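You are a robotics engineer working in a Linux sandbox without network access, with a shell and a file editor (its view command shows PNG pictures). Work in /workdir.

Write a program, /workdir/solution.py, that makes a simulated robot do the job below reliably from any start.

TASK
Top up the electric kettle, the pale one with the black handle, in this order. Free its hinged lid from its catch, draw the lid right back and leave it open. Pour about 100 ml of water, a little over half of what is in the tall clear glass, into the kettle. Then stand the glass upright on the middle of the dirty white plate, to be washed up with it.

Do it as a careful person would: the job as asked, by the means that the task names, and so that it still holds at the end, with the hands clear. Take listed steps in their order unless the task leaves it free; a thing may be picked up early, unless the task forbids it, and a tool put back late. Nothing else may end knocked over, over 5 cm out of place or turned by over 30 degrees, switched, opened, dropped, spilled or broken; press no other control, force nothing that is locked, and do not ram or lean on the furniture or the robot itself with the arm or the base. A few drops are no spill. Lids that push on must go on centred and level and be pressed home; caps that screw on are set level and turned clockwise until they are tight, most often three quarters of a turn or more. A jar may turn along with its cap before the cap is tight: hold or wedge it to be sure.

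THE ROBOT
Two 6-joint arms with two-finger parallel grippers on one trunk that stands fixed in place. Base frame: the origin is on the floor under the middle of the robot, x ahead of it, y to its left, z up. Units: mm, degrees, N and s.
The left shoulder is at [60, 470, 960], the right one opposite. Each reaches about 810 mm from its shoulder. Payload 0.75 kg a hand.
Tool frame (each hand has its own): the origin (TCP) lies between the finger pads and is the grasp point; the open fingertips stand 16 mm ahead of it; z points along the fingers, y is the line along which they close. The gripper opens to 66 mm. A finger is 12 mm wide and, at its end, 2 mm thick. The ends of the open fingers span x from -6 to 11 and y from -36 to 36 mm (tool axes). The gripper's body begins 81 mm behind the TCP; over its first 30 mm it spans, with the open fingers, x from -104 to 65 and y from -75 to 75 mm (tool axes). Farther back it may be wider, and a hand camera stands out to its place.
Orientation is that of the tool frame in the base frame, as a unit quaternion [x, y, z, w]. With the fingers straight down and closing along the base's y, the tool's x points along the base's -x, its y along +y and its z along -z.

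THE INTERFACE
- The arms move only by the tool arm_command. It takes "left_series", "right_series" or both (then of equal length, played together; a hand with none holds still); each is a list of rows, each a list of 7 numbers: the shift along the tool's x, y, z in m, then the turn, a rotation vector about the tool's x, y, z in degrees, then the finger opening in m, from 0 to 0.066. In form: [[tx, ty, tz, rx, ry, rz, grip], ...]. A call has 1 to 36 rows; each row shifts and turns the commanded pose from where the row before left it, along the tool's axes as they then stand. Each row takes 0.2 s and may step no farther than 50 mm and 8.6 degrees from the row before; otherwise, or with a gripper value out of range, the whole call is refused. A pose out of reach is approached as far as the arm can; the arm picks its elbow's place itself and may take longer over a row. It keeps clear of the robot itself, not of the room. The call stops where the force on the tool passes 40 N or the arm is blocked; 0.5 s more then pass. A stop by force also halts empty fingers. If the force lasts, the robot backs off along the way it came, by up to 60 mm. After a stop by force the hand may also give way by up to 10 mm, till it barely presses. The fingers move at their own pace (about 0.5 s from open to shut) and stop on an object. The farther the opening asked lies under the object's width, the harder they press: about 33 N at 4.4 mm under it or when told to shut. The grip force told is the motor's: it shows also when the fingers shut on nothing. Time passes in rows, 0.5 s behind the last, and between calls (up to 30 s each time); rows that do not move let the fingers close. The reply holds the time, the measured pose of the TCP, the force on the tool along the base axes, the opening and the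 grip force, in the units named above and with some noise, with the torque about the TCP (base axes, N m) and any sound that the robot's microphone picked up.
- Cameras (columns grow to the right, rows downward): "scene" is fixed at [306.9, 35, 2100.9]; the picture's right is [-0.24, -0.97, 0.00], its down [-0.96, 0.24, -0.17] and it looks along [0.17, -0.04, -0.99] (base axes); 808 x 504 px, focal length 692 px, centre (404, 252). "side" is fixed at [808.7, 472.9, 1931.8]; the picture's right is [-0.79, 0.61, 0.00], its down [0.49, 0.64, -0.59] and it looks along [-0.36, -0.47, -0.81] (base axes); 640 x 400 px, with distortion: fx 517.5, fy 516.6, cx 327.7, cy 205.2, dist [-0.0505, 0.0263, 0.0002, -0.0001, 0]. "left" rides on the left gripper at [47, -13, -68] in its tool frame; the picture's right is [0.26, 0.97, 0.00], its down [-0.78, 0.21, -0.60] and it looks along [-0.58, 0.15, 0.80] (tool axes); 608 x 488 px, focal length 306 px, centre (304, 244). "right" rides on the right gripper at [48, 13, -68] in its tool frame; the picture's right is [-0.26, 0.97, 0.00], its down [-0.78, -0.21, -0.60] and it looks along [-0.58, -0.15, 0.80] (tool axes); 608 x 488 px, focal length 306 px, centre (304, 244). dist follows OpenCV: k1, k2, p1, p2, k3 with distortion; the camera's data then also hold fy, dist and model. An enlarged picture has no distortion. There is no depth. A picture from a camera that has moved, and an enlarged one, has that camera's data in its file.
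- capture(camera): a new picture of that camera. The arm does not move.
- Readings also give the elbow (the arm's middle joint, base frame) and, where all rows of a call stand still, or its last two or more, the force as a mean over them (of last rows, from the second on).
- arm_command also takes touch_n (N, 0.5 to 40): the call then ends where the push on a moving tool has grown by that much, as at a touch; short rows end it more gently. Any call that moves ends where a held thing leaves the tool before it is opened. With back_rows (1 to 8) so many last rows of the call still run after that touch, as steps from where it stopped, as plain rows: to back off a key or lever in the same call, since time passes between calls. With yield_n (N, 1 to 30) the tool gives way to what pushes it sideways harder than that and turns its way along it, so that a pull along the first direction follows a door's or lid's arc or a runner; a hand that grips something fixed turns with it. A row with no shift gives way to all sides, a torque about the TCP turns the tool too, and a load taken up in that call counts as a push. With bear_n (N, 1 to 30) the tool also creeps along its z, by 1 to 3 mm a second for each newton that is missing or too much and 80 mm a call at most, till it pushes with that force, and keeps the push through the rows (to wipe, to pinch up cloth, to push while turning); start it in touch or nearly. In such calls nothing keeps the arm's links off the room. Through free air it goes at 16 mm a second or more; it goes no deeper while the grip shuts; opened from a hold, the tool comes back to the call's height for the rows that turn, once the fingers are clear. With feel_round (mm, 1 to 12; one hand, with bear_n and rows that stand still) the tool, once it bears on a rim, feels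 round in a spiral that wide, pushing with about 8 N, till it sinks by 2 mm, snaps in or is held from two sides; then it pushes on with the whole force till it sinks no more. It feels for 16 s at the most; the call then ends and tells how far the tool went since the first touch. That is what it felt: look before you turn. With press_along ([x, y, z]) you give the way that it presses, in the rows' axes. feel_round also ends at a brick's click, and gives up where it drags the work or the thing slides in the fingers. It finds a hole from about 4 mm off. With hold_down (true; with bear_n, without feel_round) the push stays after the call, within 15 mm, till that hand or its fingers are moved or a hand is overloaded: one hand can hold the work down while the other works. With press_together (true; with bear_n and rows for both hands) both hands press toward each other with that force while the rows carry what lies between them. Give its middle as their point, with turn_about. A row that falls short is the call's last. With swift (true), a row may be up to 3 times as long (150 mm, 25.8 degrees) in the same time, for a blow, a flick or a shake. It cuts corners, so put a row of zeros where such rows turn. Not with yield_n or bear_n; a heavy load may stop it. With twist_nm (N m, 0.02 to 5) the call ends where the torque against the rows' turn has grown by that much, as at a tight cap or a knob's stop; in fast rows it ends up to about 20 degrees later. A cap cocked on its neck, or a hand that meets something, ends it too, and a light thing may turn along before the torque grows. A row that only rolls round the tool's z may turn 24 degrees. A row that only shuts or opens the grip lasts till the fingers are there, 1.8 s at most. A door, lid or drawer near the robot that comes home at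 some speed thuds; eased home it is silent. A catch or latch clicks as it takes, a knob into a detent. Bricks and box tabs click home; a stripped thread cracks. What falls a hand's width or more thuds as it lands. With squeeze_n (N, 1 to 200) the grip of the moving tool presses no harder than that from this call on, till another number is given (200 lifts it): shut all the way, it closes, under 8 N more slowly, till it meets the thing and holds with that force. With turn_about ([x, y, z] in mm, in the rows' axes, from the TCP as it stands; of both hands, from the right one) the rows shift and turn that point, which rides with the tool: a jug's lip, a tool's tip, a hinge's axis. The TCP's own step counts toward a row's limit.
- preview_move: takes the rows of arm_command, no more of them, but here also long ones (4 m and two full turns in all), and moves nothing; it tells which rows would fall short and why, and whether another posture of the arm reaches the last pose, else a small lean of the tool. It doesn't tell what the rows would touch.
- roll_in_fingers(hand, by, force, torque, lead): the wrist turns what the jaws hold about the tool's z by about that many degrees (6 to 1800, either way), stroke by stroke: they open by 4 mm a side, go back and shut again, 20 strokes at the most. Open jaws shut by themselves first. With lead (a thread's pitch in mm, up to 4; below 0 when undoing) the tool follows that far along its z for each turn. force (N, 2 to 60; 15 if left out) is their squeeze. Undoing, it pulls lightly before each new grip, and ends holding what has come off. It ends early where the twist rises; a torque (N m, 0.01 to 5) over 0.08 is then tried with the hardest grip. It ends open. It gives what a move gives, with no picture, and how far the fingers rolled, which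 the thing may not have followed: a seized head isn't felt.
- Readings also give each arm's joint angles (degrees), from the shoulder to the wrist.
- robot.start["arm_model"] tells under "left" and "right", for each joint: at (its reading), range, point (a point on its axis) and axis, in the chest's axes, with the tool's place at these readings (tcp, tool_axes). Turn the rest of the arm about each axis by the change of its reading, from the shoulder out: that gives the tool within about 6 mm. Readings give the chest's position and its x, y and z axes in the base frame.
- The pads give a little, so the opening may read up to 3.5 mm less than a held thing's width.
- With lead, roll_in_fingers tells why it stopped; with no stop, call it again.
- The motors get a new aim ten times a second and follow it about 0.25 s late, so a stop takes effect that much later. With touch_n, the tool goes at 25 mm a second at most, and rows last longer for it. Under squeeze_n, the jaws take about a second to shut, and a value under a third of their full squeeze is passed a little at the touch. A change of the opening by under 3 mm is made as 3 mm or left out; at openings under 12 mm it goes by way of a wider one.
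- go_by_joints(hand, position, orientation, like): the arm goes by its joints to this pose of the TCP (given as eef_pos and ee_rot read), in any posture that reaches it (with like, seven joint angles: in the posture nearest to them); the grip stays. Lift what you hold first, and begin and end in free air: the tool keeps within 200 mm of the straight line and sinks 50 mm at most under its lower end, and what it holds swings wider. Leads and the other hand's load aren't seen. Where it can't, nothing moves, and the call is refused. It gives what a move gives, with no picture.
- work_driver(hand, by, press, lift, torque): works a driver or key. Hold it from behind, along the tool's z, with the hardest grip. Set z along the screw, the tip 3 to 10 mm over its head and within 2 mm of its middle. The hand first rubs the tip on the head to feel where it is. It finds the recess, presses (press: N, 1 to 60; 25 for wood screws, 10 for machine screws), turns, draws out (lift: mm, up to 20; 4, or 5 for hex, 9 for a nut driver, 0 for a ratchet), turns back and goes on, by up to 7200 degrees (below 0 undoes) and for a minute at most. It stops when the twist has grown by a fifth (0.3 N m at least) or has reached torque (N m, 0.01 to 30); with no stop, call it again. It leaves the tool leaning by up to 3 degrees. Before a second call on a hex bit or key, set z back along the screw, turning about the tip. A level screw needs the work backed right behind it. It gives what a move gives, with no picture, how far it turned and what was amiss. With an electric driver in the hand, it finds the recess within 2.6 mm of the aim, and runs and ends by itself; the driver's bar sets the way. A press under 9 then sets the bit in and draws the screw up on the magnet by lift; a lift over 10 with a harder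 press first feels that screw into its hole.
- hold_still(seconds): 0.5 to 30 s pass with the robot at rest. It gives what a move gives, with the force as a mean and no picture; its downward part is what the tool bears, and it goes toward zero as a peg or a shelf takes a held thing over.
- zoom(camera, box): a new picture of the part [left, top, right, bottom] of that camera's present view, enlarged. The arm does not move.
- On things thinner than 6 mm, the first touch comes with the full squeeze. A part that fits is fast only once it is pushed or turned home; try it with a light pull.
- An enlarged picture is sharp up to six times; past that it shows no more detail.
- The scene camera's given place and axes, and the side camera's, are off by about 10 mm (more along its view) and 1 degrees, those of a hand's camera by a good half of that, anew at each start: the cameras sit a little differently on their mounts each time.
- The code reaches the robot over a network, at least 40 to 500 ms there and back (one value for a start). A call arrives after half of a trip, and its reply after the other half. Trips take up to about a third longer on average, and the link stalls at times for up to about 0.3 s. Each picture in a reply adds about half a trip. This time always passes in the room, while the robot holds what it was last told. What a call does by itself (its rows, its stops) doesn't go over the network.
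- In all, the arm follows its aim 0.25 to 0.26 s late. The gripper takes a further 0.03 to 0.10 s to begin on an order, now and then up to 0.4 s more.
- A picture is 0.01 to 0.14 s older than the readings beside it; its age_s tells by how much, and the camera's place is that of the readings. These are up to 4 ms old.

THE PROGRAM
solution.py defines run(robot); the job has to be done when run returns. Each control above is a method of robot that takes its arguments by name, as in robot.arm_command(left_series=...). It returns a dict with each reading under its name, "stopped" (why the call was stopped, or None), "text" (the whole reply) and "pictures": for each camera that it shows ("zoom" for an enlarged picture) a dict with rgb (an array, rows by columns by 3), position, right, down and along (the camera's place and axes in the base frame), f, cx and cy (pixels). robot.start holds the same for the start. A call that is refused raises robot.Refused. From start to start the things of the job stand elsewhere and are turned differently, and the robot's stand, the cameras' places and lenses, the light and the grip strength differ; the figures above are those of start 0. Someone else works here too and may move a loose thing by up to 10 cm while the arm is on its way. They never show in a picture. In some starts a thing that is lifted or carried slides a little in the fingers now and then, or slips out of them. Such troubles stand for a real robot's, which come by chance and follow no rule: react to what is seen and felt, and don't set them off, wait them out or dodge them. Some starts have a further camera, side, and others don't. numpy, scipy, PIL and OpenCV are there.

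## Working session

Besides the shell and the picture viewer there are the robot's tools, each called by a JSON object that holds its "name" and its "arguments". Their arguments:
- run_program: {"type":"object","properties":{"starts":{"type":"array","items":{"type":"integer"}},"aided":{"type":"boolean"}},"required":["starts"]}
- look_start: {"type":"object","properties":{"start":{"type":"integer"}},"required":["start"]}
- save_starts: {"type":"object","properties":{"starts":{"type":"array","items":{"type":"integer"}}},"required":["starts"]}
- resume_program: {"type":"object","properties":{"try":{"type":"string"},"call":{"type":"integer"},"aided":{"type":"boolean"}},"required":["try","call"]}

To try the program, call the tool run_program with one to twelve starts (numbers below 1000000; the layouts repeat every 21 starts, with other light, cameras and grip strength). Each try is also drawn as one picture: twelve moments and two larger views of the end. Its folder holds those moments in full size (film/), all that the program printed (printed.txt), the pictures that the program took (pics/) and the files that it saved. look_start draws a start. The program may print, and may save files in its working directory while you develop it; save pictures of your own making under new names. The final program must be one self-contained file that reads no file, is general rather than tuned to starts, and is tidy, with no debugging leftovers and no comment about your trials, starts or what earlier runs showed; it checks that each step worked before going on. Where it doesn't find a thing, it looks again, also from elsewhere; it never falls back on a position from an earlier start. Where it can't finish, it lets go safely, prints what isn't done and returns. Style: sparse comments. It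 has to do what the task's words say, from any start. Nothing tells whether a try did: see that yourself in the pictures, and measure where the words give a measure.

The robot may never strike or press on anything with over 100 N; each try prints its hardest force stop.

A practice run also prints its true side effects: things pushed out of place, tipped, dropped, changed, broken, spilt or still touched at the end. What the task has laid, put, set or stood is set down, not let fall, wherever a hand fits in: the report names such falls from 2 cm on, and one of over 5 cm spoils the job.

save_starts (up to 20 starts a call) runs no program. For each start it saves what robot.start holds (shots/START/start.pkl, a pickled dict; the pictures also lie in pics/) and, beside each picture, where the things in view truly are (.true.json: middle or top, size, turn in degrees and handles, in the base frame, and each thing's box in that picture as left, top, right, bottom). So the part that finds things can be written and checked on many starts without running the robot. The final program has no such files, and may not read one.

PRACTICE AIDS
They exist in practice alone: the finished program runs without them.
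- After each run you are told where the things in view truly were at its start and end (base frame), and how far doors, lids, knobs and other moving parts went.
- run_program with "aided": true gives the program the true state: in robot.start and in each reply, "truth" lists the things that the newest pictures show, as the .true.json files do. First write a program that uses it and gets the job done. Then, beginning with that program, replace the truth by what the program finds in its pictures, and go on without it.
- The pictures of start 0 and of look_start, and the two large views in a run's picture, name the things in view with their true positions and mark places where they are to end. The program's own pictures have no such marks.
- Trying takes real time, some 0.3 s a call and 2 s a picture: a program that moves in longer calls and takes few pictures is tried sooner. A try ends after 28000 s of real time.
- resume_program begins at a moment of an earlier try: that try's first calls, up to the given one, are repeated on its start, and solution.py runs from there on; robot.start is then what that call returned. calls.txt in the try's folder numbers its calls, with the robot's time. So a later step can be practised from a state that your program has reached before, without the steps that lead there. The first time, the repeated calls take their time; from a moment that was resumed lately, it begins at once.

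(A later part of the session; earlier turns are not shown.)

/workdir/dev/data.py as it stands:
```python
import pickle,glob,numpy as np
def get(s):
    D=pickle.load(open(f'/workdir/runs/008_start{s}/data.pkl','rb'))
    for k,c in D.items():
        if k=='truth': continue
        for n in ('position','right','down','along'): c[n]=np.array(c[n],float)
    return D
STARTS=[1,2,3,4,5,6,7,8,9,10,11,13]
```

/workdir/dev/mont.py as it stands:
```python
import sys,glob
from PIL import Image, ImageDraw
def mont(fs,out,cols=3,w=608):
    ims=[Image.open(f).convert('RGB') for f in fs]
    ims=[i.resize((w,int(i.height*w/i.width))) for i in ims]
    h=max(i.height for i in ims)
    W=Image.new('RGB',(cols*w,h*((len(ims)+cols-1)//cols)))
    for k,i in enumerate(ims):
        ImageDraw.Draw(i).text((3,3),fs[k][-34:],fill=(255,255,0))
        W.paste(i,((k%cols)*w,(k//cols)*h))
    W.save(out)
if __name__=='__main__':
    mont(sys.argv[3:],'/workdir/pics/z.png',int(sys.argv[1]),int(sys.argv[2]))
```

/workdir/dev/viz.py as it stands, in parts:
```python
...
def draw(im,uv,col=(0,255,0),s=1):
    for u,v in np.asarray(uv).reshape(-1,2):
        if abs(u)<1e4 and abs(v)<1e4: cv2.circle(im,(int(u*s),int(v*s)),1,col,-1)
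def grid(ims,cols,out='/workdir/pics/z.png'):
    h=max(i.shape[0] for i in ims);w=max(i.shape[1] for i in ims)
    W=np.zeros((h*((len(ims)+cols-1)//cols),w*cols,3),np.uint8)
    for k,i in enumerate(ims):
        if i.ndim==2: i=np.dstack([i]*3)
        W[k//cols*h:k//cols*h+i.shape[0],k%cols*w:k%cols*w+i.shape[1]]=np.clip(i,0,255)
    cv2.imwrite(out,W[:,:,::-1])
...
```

View /workdir/pics/z.png

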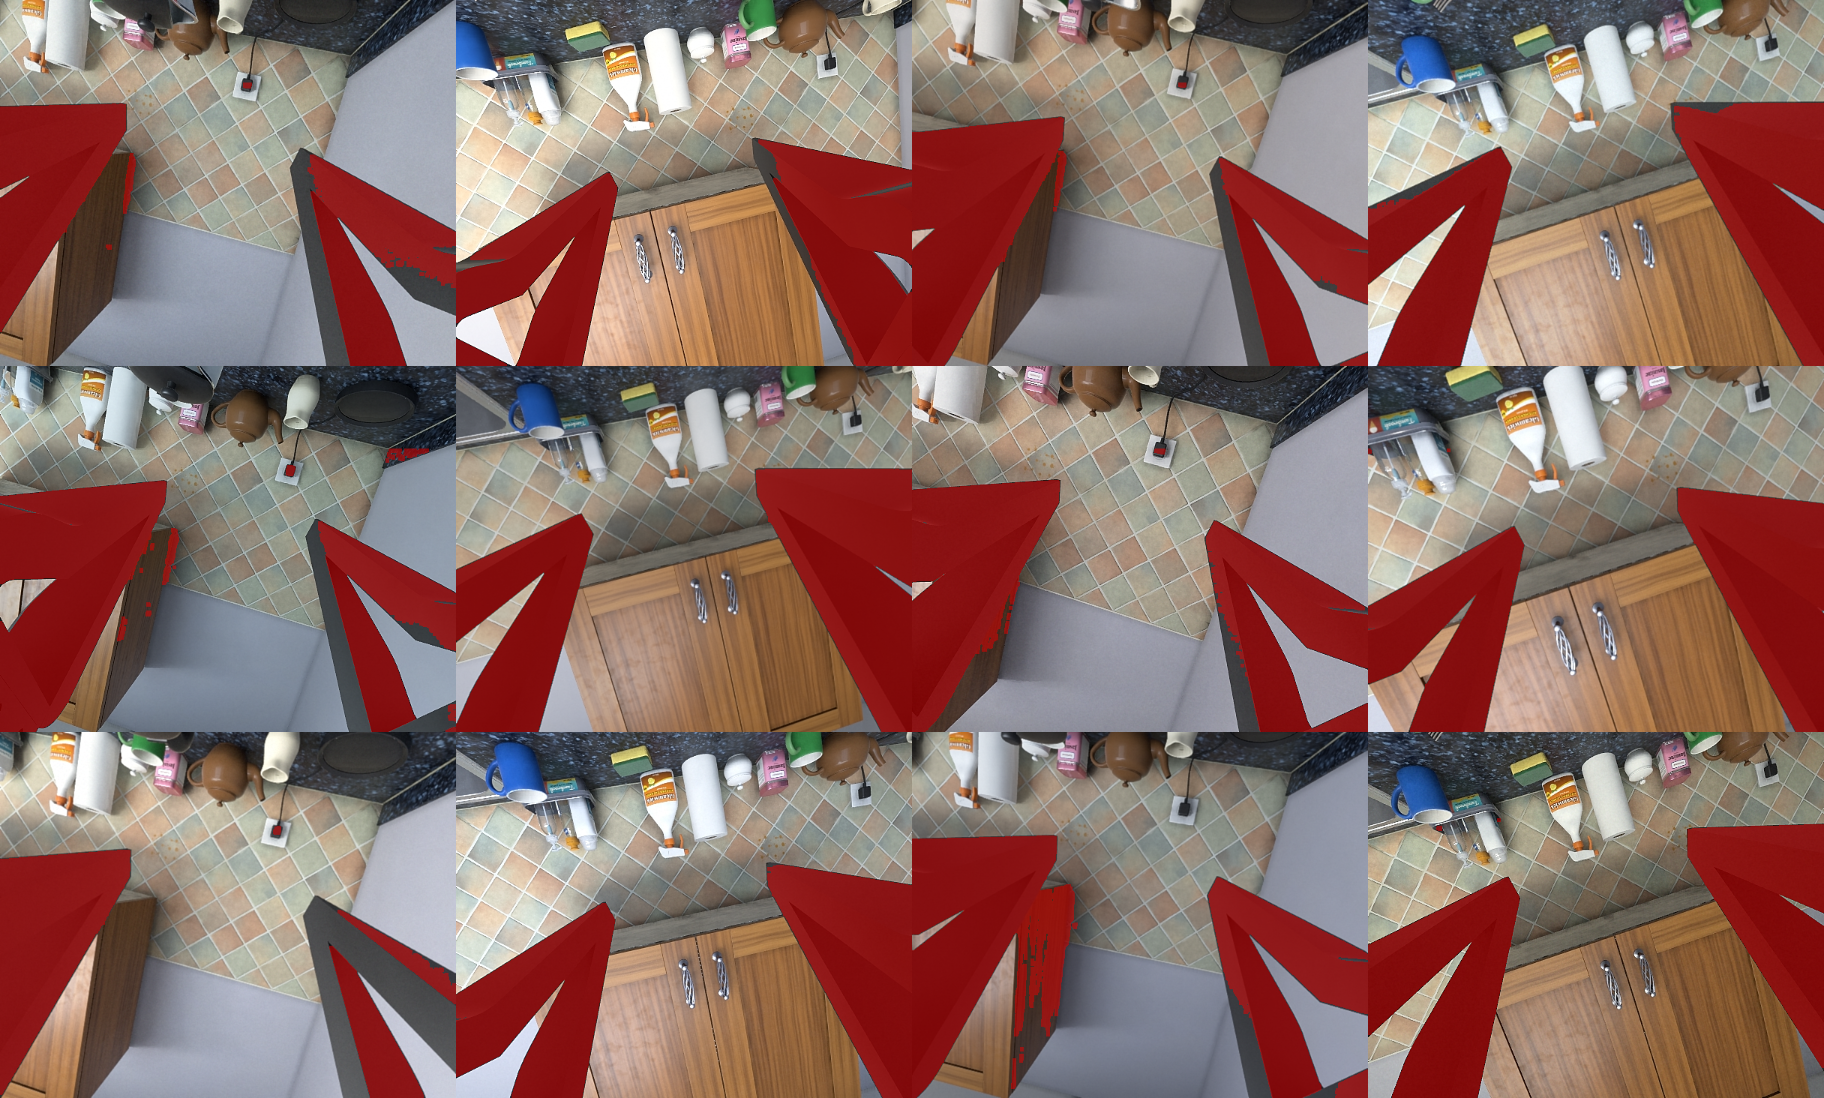

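```bash
cd /workdir/dev; cat > fing.py <<'E'
from data import *;from viz import *
from scipy.spatial.transform import Rotation as Rot
from scipy import ndimage as ndi
from scipy.optimize import least_squares
NOM={'left':np.array([47.2,-12.7,-67.8]),'right':np.array([47.2,12.7,-67.8])}
def nomA(h):
    s=1 if h=='left' else -1
    z=np.array([-.576,.154*s,.803]);z/=np.linalg.norm(z);x=np.cross(z,[0,0,1.])*s;x/=np.linalg.norm(x)
    x*=np.sign(x[1]);return np.stack([x,np.cross(z,x),z],1)
def sample(g,uv): return ndi.map_coordinates(g,[uv[...,1]-.5,uv[...,0]-.5],order=1,mode='nearest')
def segs(m,op):
    xa,xb,xA,yA,xC,yC,t,zc=m;out=[]
    for s in (1,-1):
        h=op/2
        out+=[((xa,s*h,16),(xA,s*(h+yA),-40),s,30),((xb,s*h,16),(xa,s*h,16),s,6),((xC,s*(h+yC),-14),(xb,s*(h+t),zc),s,24)]
    return out
def model(m,op):
    P,T=[],[]
    for a,b,s,n in segs(m,op):
        a,b=np.array(a),np.array(b);t=np.linspace(.08,.92,n)[:,None] if n>6 else np.linspace(.2,.8,n)[:,None]
        P.append(a+(b-a)*t);T.append(np.tile((b-a)*s/np.linalg.norm(b-a),(n,1)))
    return np.concatenate(P),np.concatenate(T)
def pr(c,x,P):
    A=Rot.from_rotvec(x[3:],degrees=True).as_matrix()@nomA(c['hand']);d=(P-NOM[c['hand']]-x[:3])@A
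    return d[...,:2]/d[...,2:]*c['f']+[c['cx'],c['cy']]
def normals(c,x,P,T):
    uv=pr(c,x,P);t=pr(c,x,P+T*.1)-uv;t/=np.linalg.norm(t,axis=-1,keepdims=True)
    return uv,np.stack([t[...,1],-t[...,0]],-1)*-1
def gray(c,s): return ndi.gaussian_filter(np.log(c['rgb'].max(2).astype(np.float32)+10),s)
def coarse(c,m):
    P,T=model(m,c['opening']);g=gray(c,2.5);A=nomA(c['hand'])
    t=np.arange(-9,9.1,1.);G=np.stack(np.meshgrid(t,t,np.arange(-18,18.1,2)),-1).reshape(-1,3)@A.T
    d=(P[None,::2]-NOM[c['hand']]-G[:,None])@A;uv=d[...,:2]/np.maximum(d[...,2:],5)*c['f']+[c['cx'],c['cy']]
    _,n=normals(c,np.zeros(6),P[::2],T[::2])
    ok=(uv>5).all(-1)&(uv<[603,483]).all(-1)
    sc=(np.clip(sample(g,uv+4*n)-sample(g,uv-4*n),-.6,.6)*ok).sum(1)/np.maximum(ok.sum(1),40)
    return np.r_[G[sc.argmax()],0,0,0],sc.max()
def measure(c,x,m,w):
    P,T=model(m,c['opening']);uv,n=normals(c,x,P,T);g=gray(c,.8);s=np.arange(-w,w+.01,.25)
    pf=np.exp(sample(g,uv[:,None]+n[:,None]*s[:,None]));d=np.gradient(pf,axis=1)*4
    j=(d*np.exp(-.5*(s/w*1.2)**2)).argmax(1);ok=(d[np.arange(len(j)),j]>5)&(uv>5).all(-1)&(uv<[603,483]).all(-1)
    return uv+n*s[j][:,None],n,ok
if __name__=='__main__':
    cams=[]
    for s in STARTS:
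        D=get(s)
        for k in ('cl','cr'): cams.append([D[j] for j in (k,k+'2') if j in D])
    m=np.array([-6,6,-22,3,14,12,2,16.])
    for rnd in range(3):
        X=[coarse(cs[0],m)[0] for cs in cams]
        for w in (12,8,5,3):
            M=[[measure(c,x,m,w) for c in cs] for cs,x in zip(cams,X)]
            def res(v):
                m=v[:8];out=[[(m[1]-m[0]-12)*1,(m[0]+m[1])*.3,(m[7]-16)*2]]
                for cs,x,Ms in zip(cams,v[8:].reshape(-1,6),M):
                    for c,(q,n,ok) in zip(cs,Ms):
                        r=((pr(c,x,model(m,c['opening'])[0])-q)*n).sum(1)*ok
                        out.append(np.sign(r)*np.sqrt(np.log1p((r/(w/5))**2))*w/5)
                    out.append(x/[6,6,6,.5,.5,.5])
                return np.concatenate(out)
            v=least_squares(res,np.r_[m,np.ravel(X)],max_nfev=6).x;m=v[:8];X=v[8:].reshape(-1,6)
        print(m.round(2),np.sqrt(np.mean(res(v)**2)))
    np.set_printoptions(suppress=True,linewidth=150)
    for cs,x in zip(cams,X): print(cs[0]['hand'],x.round(2),(x[:3]@nomA(cs[0]['hand'])).round(1))
    print(X.mean(0),X.std(0))
    ims=[]
    for cs,x in list(zip(cams,X))[2:9]:
        for c in cs:
            im=gam(c['rgb']);draw(im,pr(c,x,model(m,c['opening'])[0]));ims.append(im)
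    grid(ims[:9],3)
E
time python3 fing.py
```

```text
[ -2.77   7.35 -22.5    5.4   13.38  14.88   1.98  15.92] 0.28084211677068394
[ -2.77   7.34 -22.49   5.39  13.38  14.9    2.03  15.92] 0.28270665079102936
[ -2.77   7.35 -22.48   5.39  13.38  14.89   2.    15.92] 0.2821617918059456
left [-5.07  6.5   3.05 -0.42 -0.55 -0.04] [5.  3.5 6.4]
right [ 7.78  3.65 -7.12  0.06  0.93 -0.13] [  1.5  -2.5 -10.8]
left [ 0.37 -1.25 -3.5  -0.27 -0.4  -0.25] [-1.1  1.5 -3.2]
right [-8.63  1.46  1.75 -0.09  0.26 -0.24] [3.6 5.3 6.2]
left [-0.42 -4.96 -7.59  0.24 -0.35  0.04] [-4.9  3.8 -6.6]
right [-9.78  3.73  3.85  0.21  0.24 -0.15] [6.1 4.5 8.2]
left [ 0.09  1.63 -5.23  0.3  -0.24 -0.4 ] [ 1.6  3.4 -4. ]
right [-0.88 -0.72  0.9  -0.08  0.29 -0.63] [-0.5  0.3  1.3]
left [-5.07  2.09 10.88 -0.35  0.07 -0.41] [ 0.7 -2.1 12. ]
right [ 2.91 -1.17  2.44 -0.6   0.04 -0.13] [-1.9 -3.5  0.5]
left [-4.36  1.88 -4.15 -0.47 -0.28  0.04] [ 0.7  6.2 -0.5]
right [-9.4  -4.13  4.47 -0.64 -0.23  0.11] [-1.6  5.5  9.6]
left [  8.1   -1.67 -10.12   0.31   0.14  -0.05] [  0.5  -0.6 -13. ]
right [  8.63  -3.79 -10.18  -0.04   0.2    0.75] [ -5.9   0.2 -12.6]
left [-10.19   2.21   8.2    0.2   -0.46  -0.27] [-0.5  3.5 12.8]
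right [ 0.28  5.16 -6.08 -0.08 -0.06 -0.03] [ 4.9  2.3 -5.8]
left [ 1.33 -2.99  2.12 -0.2  -0.59  0.45] [-2.5 -2.9  0.5]
right [ 4.76  9.24 -3.56  0.03  0.18  0.04] [ 7.7 -3.5 -7. ]
left [ 0.3   2.66  7.63 -0.23  0.16  0.95] [ 2.6 -4.2  6.4]
right [  1.68   4.28 -11.25   0.07   0.17   0.  ] [  3.7   4.5 -10.7]
left [-5.73  0.29  7.62  0.09 -0.15 -0.62] [-1.2 -0.   9.5]
right [ 3.54  0.26 -1.22  0.01  0.16  0.35] [-0.7 -2.1 -3.1]
left [ 1.28 -4.67 -3.79 -0.23 -0.02  0.13] [-4.2  0.3 -4.5]
right [-11.17   0.2    4.05   0.12   0.12  -0.33] [3.1 6.2 9.7]
[-1.23523022  0.82852719 -0.70014307 -0.0852413  -0.01554444 -0.03422072] [5.79322909 3.54204963 6.21957586 0.2670575  0.32988874 0.36879927]
real	1m11.072s
user	1m24.133s
sys	0m0.816s
```

View /workdir/pics/z.png

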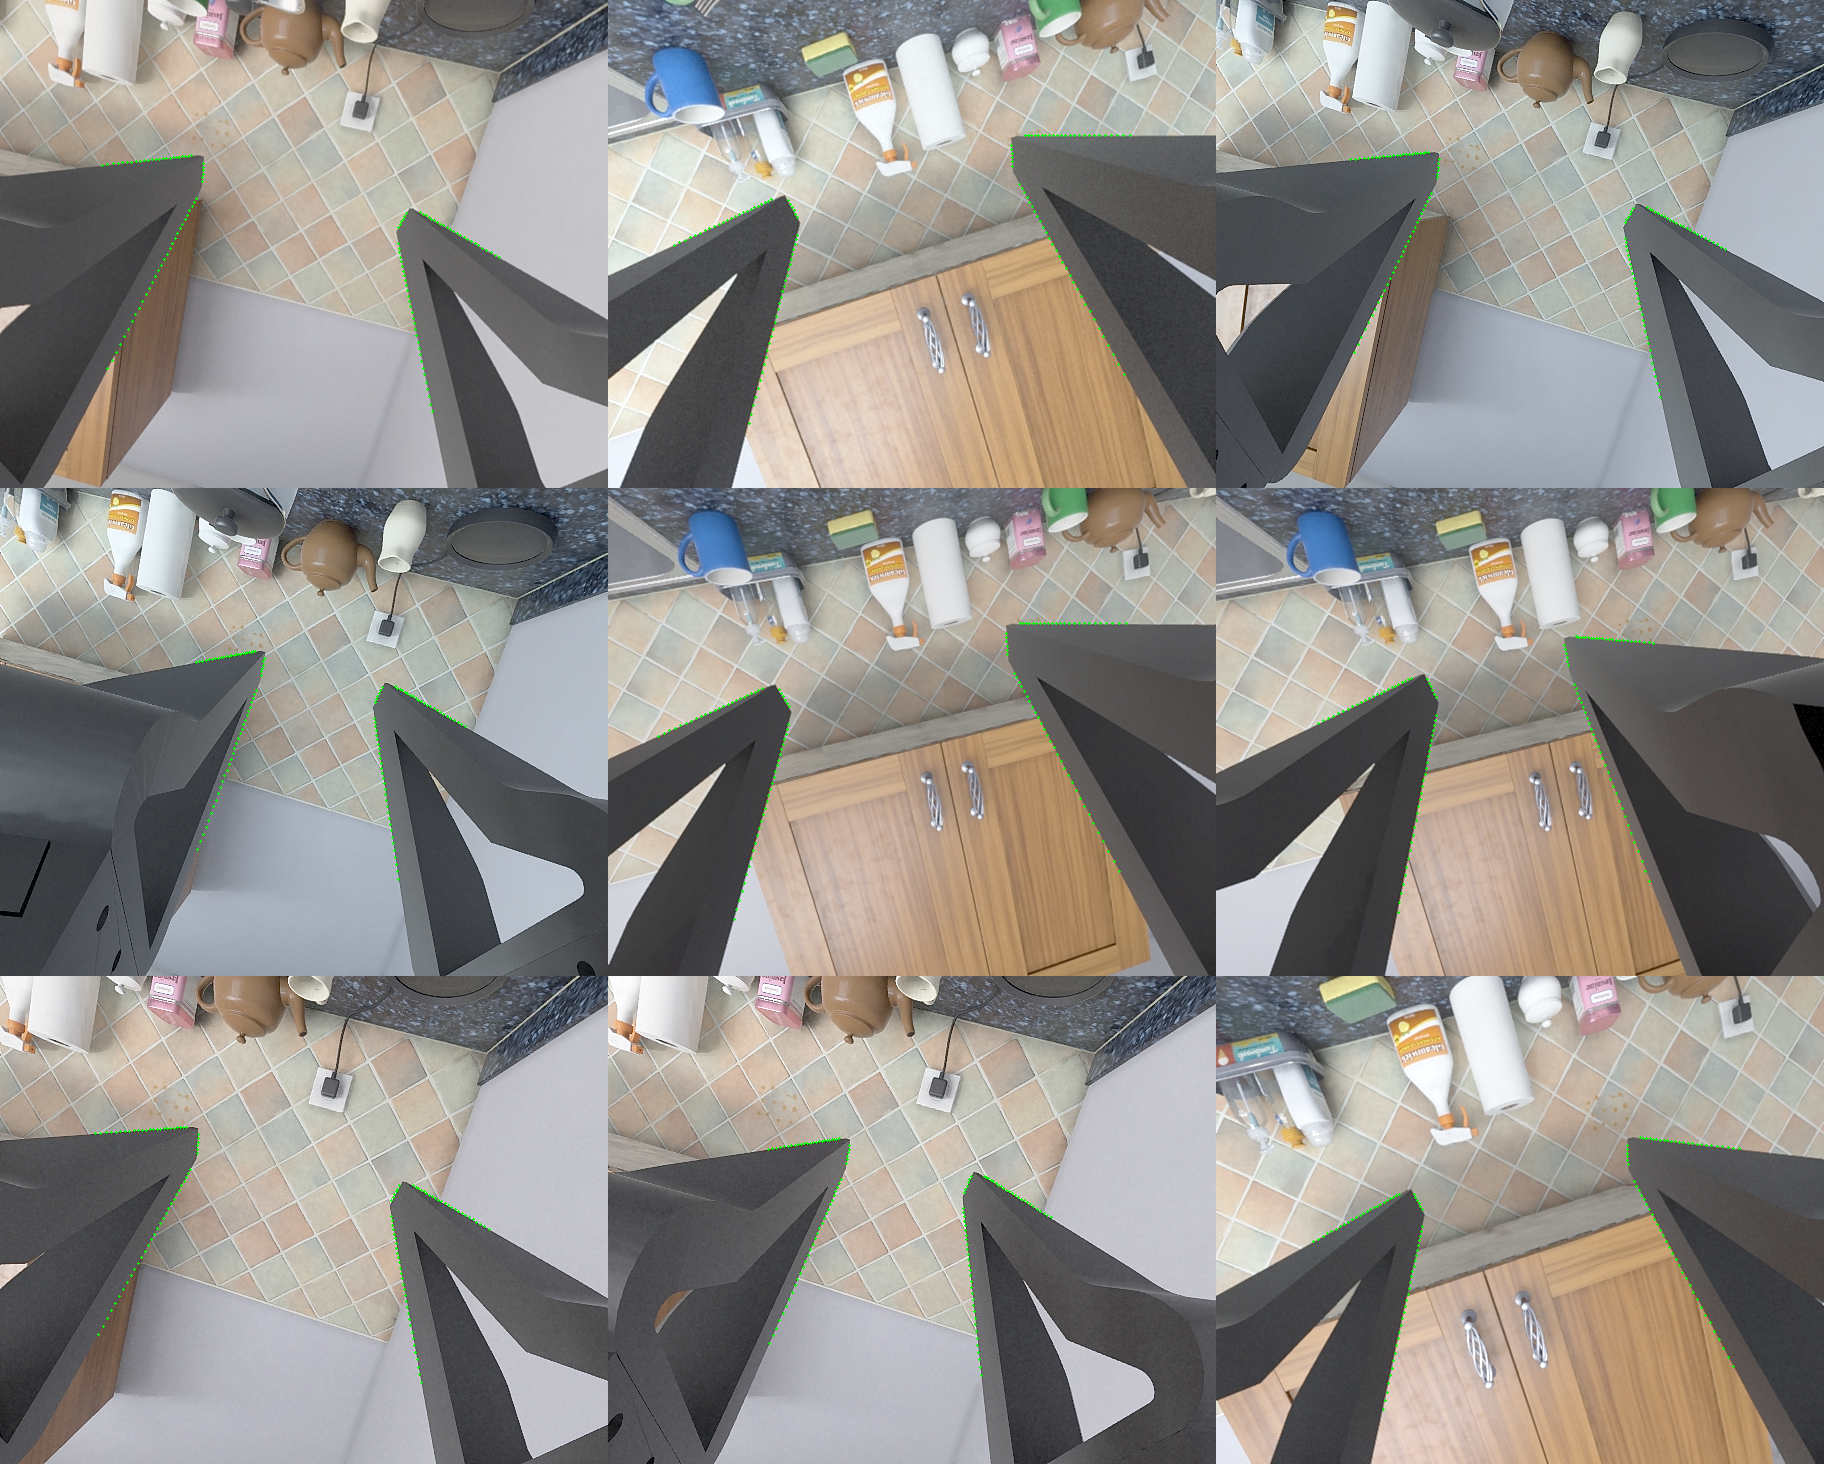

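```bash
cd /workdir/dev; python3 -c "
from data import *;from viz import *
np.set_printoptions(suppress=True,linewidth=150)
ims=[]
for s in STARTS:
  D=get(s)
  ims.append(D['g1']['rgb'][::-1,::-1][130:,130:430])
  print(s,[D[k]['q'].round(0).tolist() for k in ('g0','g1','g2')])
grid([cv2.resize(i,None,fx=1.5,fy=1.5,interpolation=cv2.INTER_CUBIC) for i in ims],4)
"
```

```text
1 [[33.0, -3.0, 107.0, -1.0, 27.0, 0.0], [33.0, 6.0, 112.0, -1.0, 3.0, 0.0], [33.0, 15.0, 103.0, 0.0, 3.0, -1.0]]
2 [[41.0, 6.0, 96.0, -1.0, 29.0, 0.0], [41.0, 14.0, 100.0, -1.0, 6.0, 0.0], [41.0, 24.0, 89.0, 0.0, 8.0, -0.0]]
3 [[45.0, 9.0, 91.0, -1.0, 30.0, 1.0], [45.0, 18.0, 95.0, 0.0, 7.0, -0.0], [45.0, 27.0, 83.0, 0.0, 10.0, -0.0]]
4 [[40.0, -30.0, 130.0, -1.0, 30.0, 0.0], [41.0, -19.0, 140.0, -4.0, 0.0, 4.0], [41.0, -8.0, 133.0, -1.0, -3.0, 0.0]]
5 [[39.0, 13.0, 86.0, -0.0, 31.0, -0.0], [39.0, 21.0, 90.0, 0.0, 9.0, -0.0], [39.0, 30.0, 78.0, 1.0, 13.0, -1.0]]
6 [[41.0, 0.0, 103.0, -2.0, 28.0, 2.0], [41.0, 9.0, 108.0, -11.0, 3.0, 11.0], [41.0, 18.0, 98.0, -4.0, 5.0, 4.0]]
7 [[34.0, -20.0, 123.0, -2.0, 27.0, 2.0], [34.0, -10.0, 130.0, -2.0, -1.0, 2.0], [33.0, 0.0, 123.0, -1.0, -2.0, 0.0]]
8 [[51.0, -12.0, 117.0, -2.0, 26.0, 1.0], [51.0, -2.0, 122.0, -4.0, 0.0, 4.0], [51.0, 7.0, 114.0, -3.0, -0.0, 3.0]]
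9 [[46.0, 6.0, 96.0, -1.0, 29.0, 1.0], [46.0, 15.0, 99.0, -4.0, 6.0, 3.0], [46.0, 24.0, 88.0, -2.0, 8.0, 2.0]]
10 [[45.0, -32.0, 131.0, -1.0, 30.0, 1.0], [45.0, -20.0, 140.0, -4.0, -0.0, 4.0], [45.0, -9.0, 134.0, -0.0, -4.0, -0.0]]
11 [[40.0, 14.0, 85.0, -1.0, 32.0, 1.0], [40.0, 22.0, 89.0, -0.0, 10.0, -0.0], [40.0, 31.0, 76.0, -0.0, 13.0, 0.0]]
13 [[43.0, 8.0, 92.0, -2.0, 30.0, 2.0], [43.0, 16.0, 97.0, -1.0, 7.0, 1.0], [42.0, 26.0, 85.0, -1.0, 9.0, 0.0]]
```

View /workdir/pics/z.png

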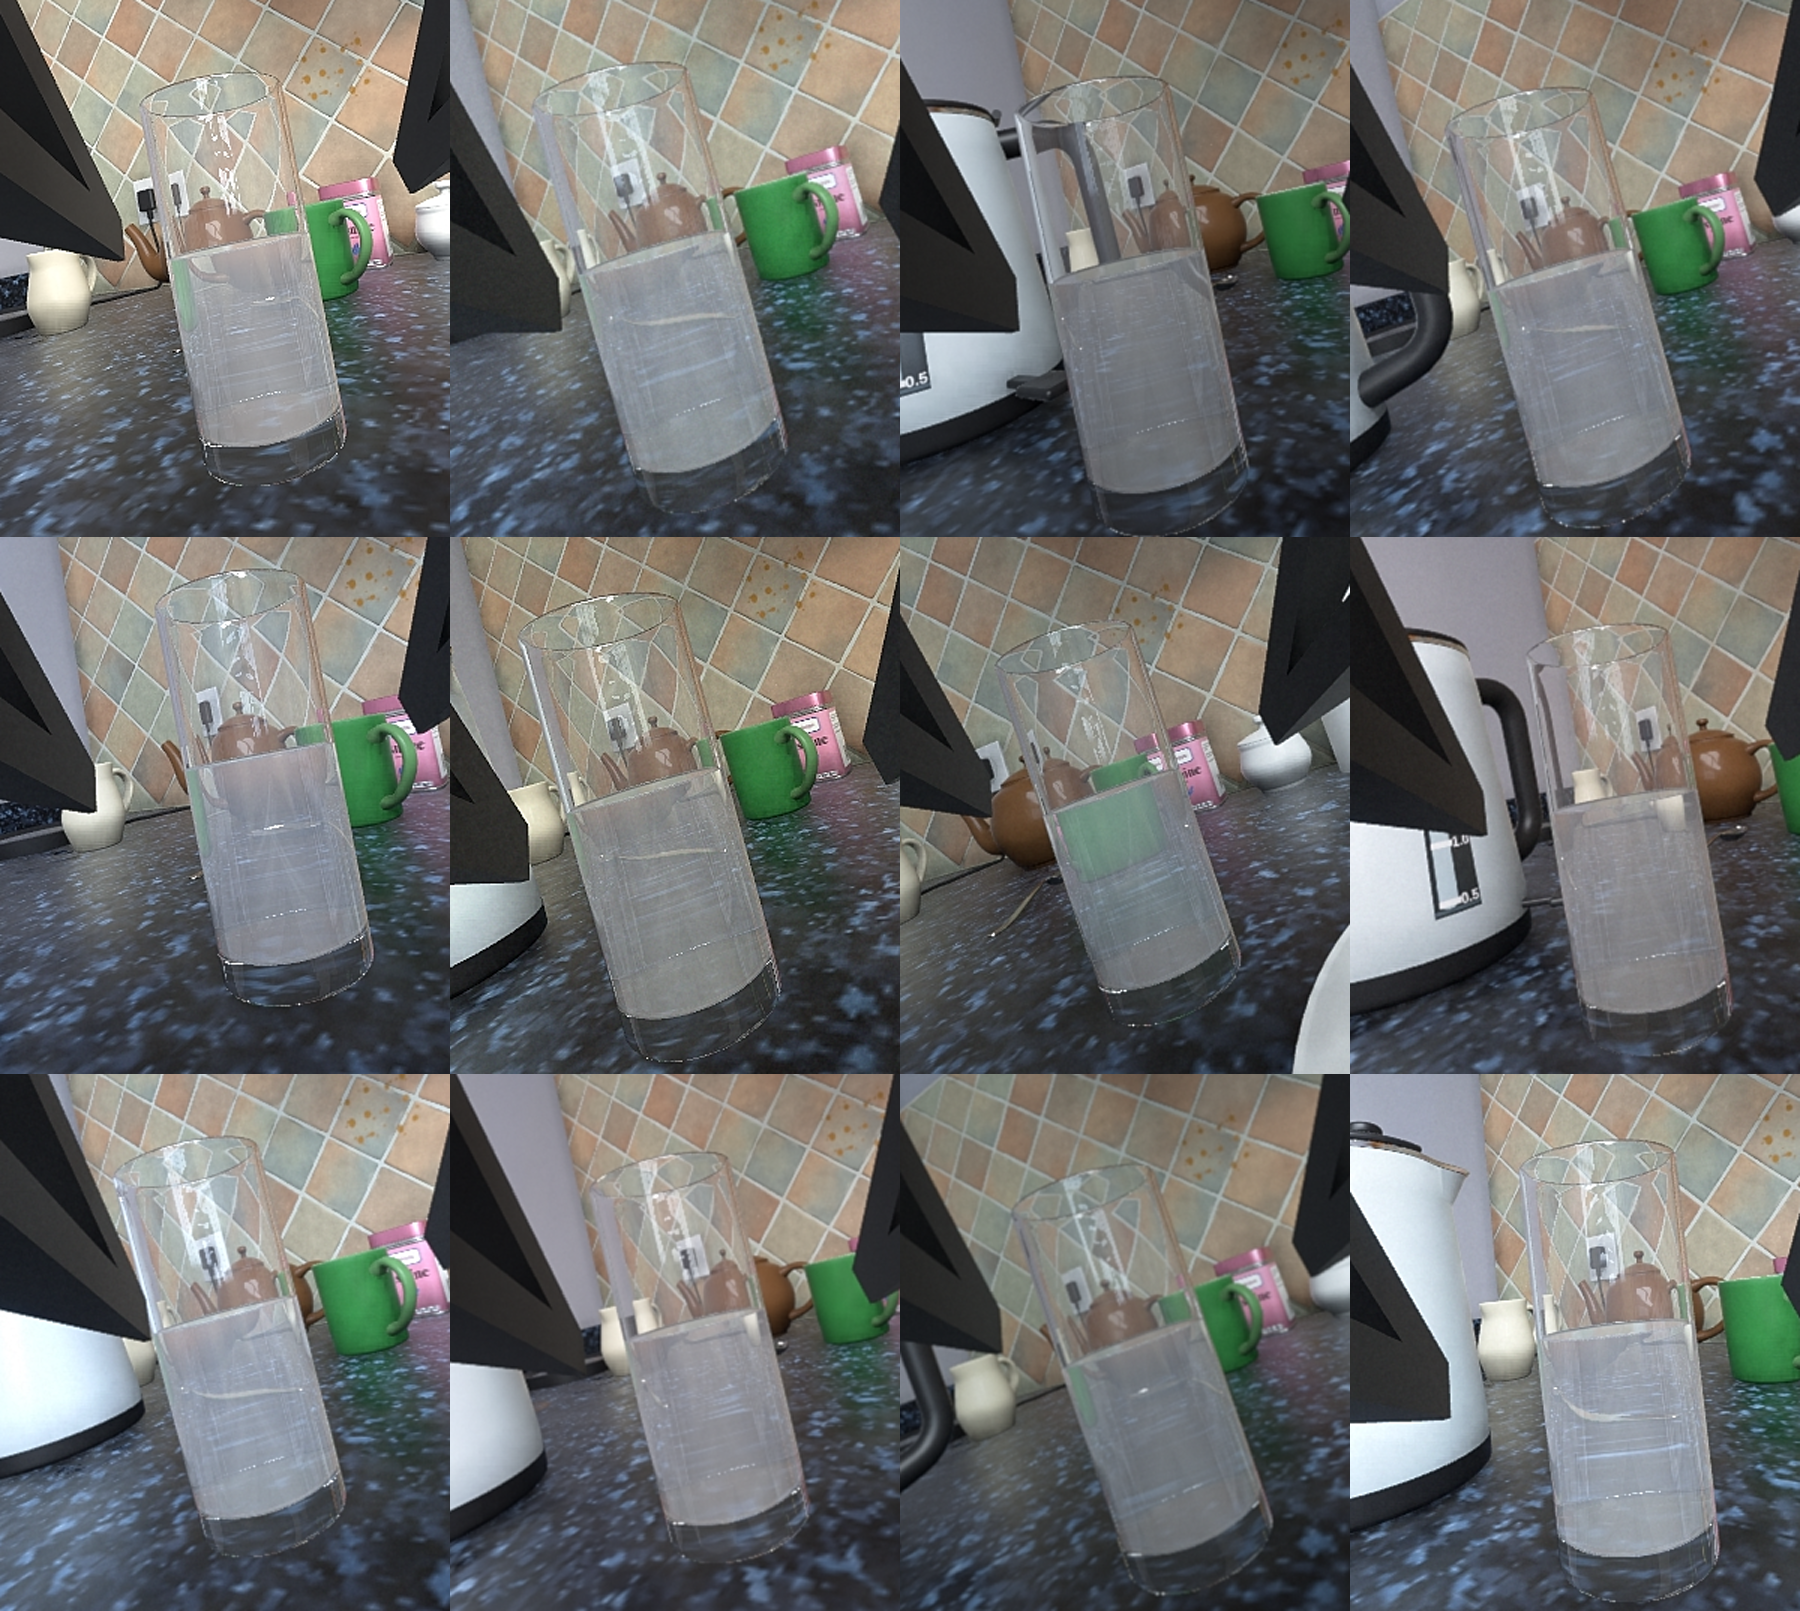

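```bash
cd /workdir; python3 dev/mont.py 3 640 shots/{0,4,8,13,17,19,24,31,38}/pics/000_scene.png
```

```text
(no output)
```

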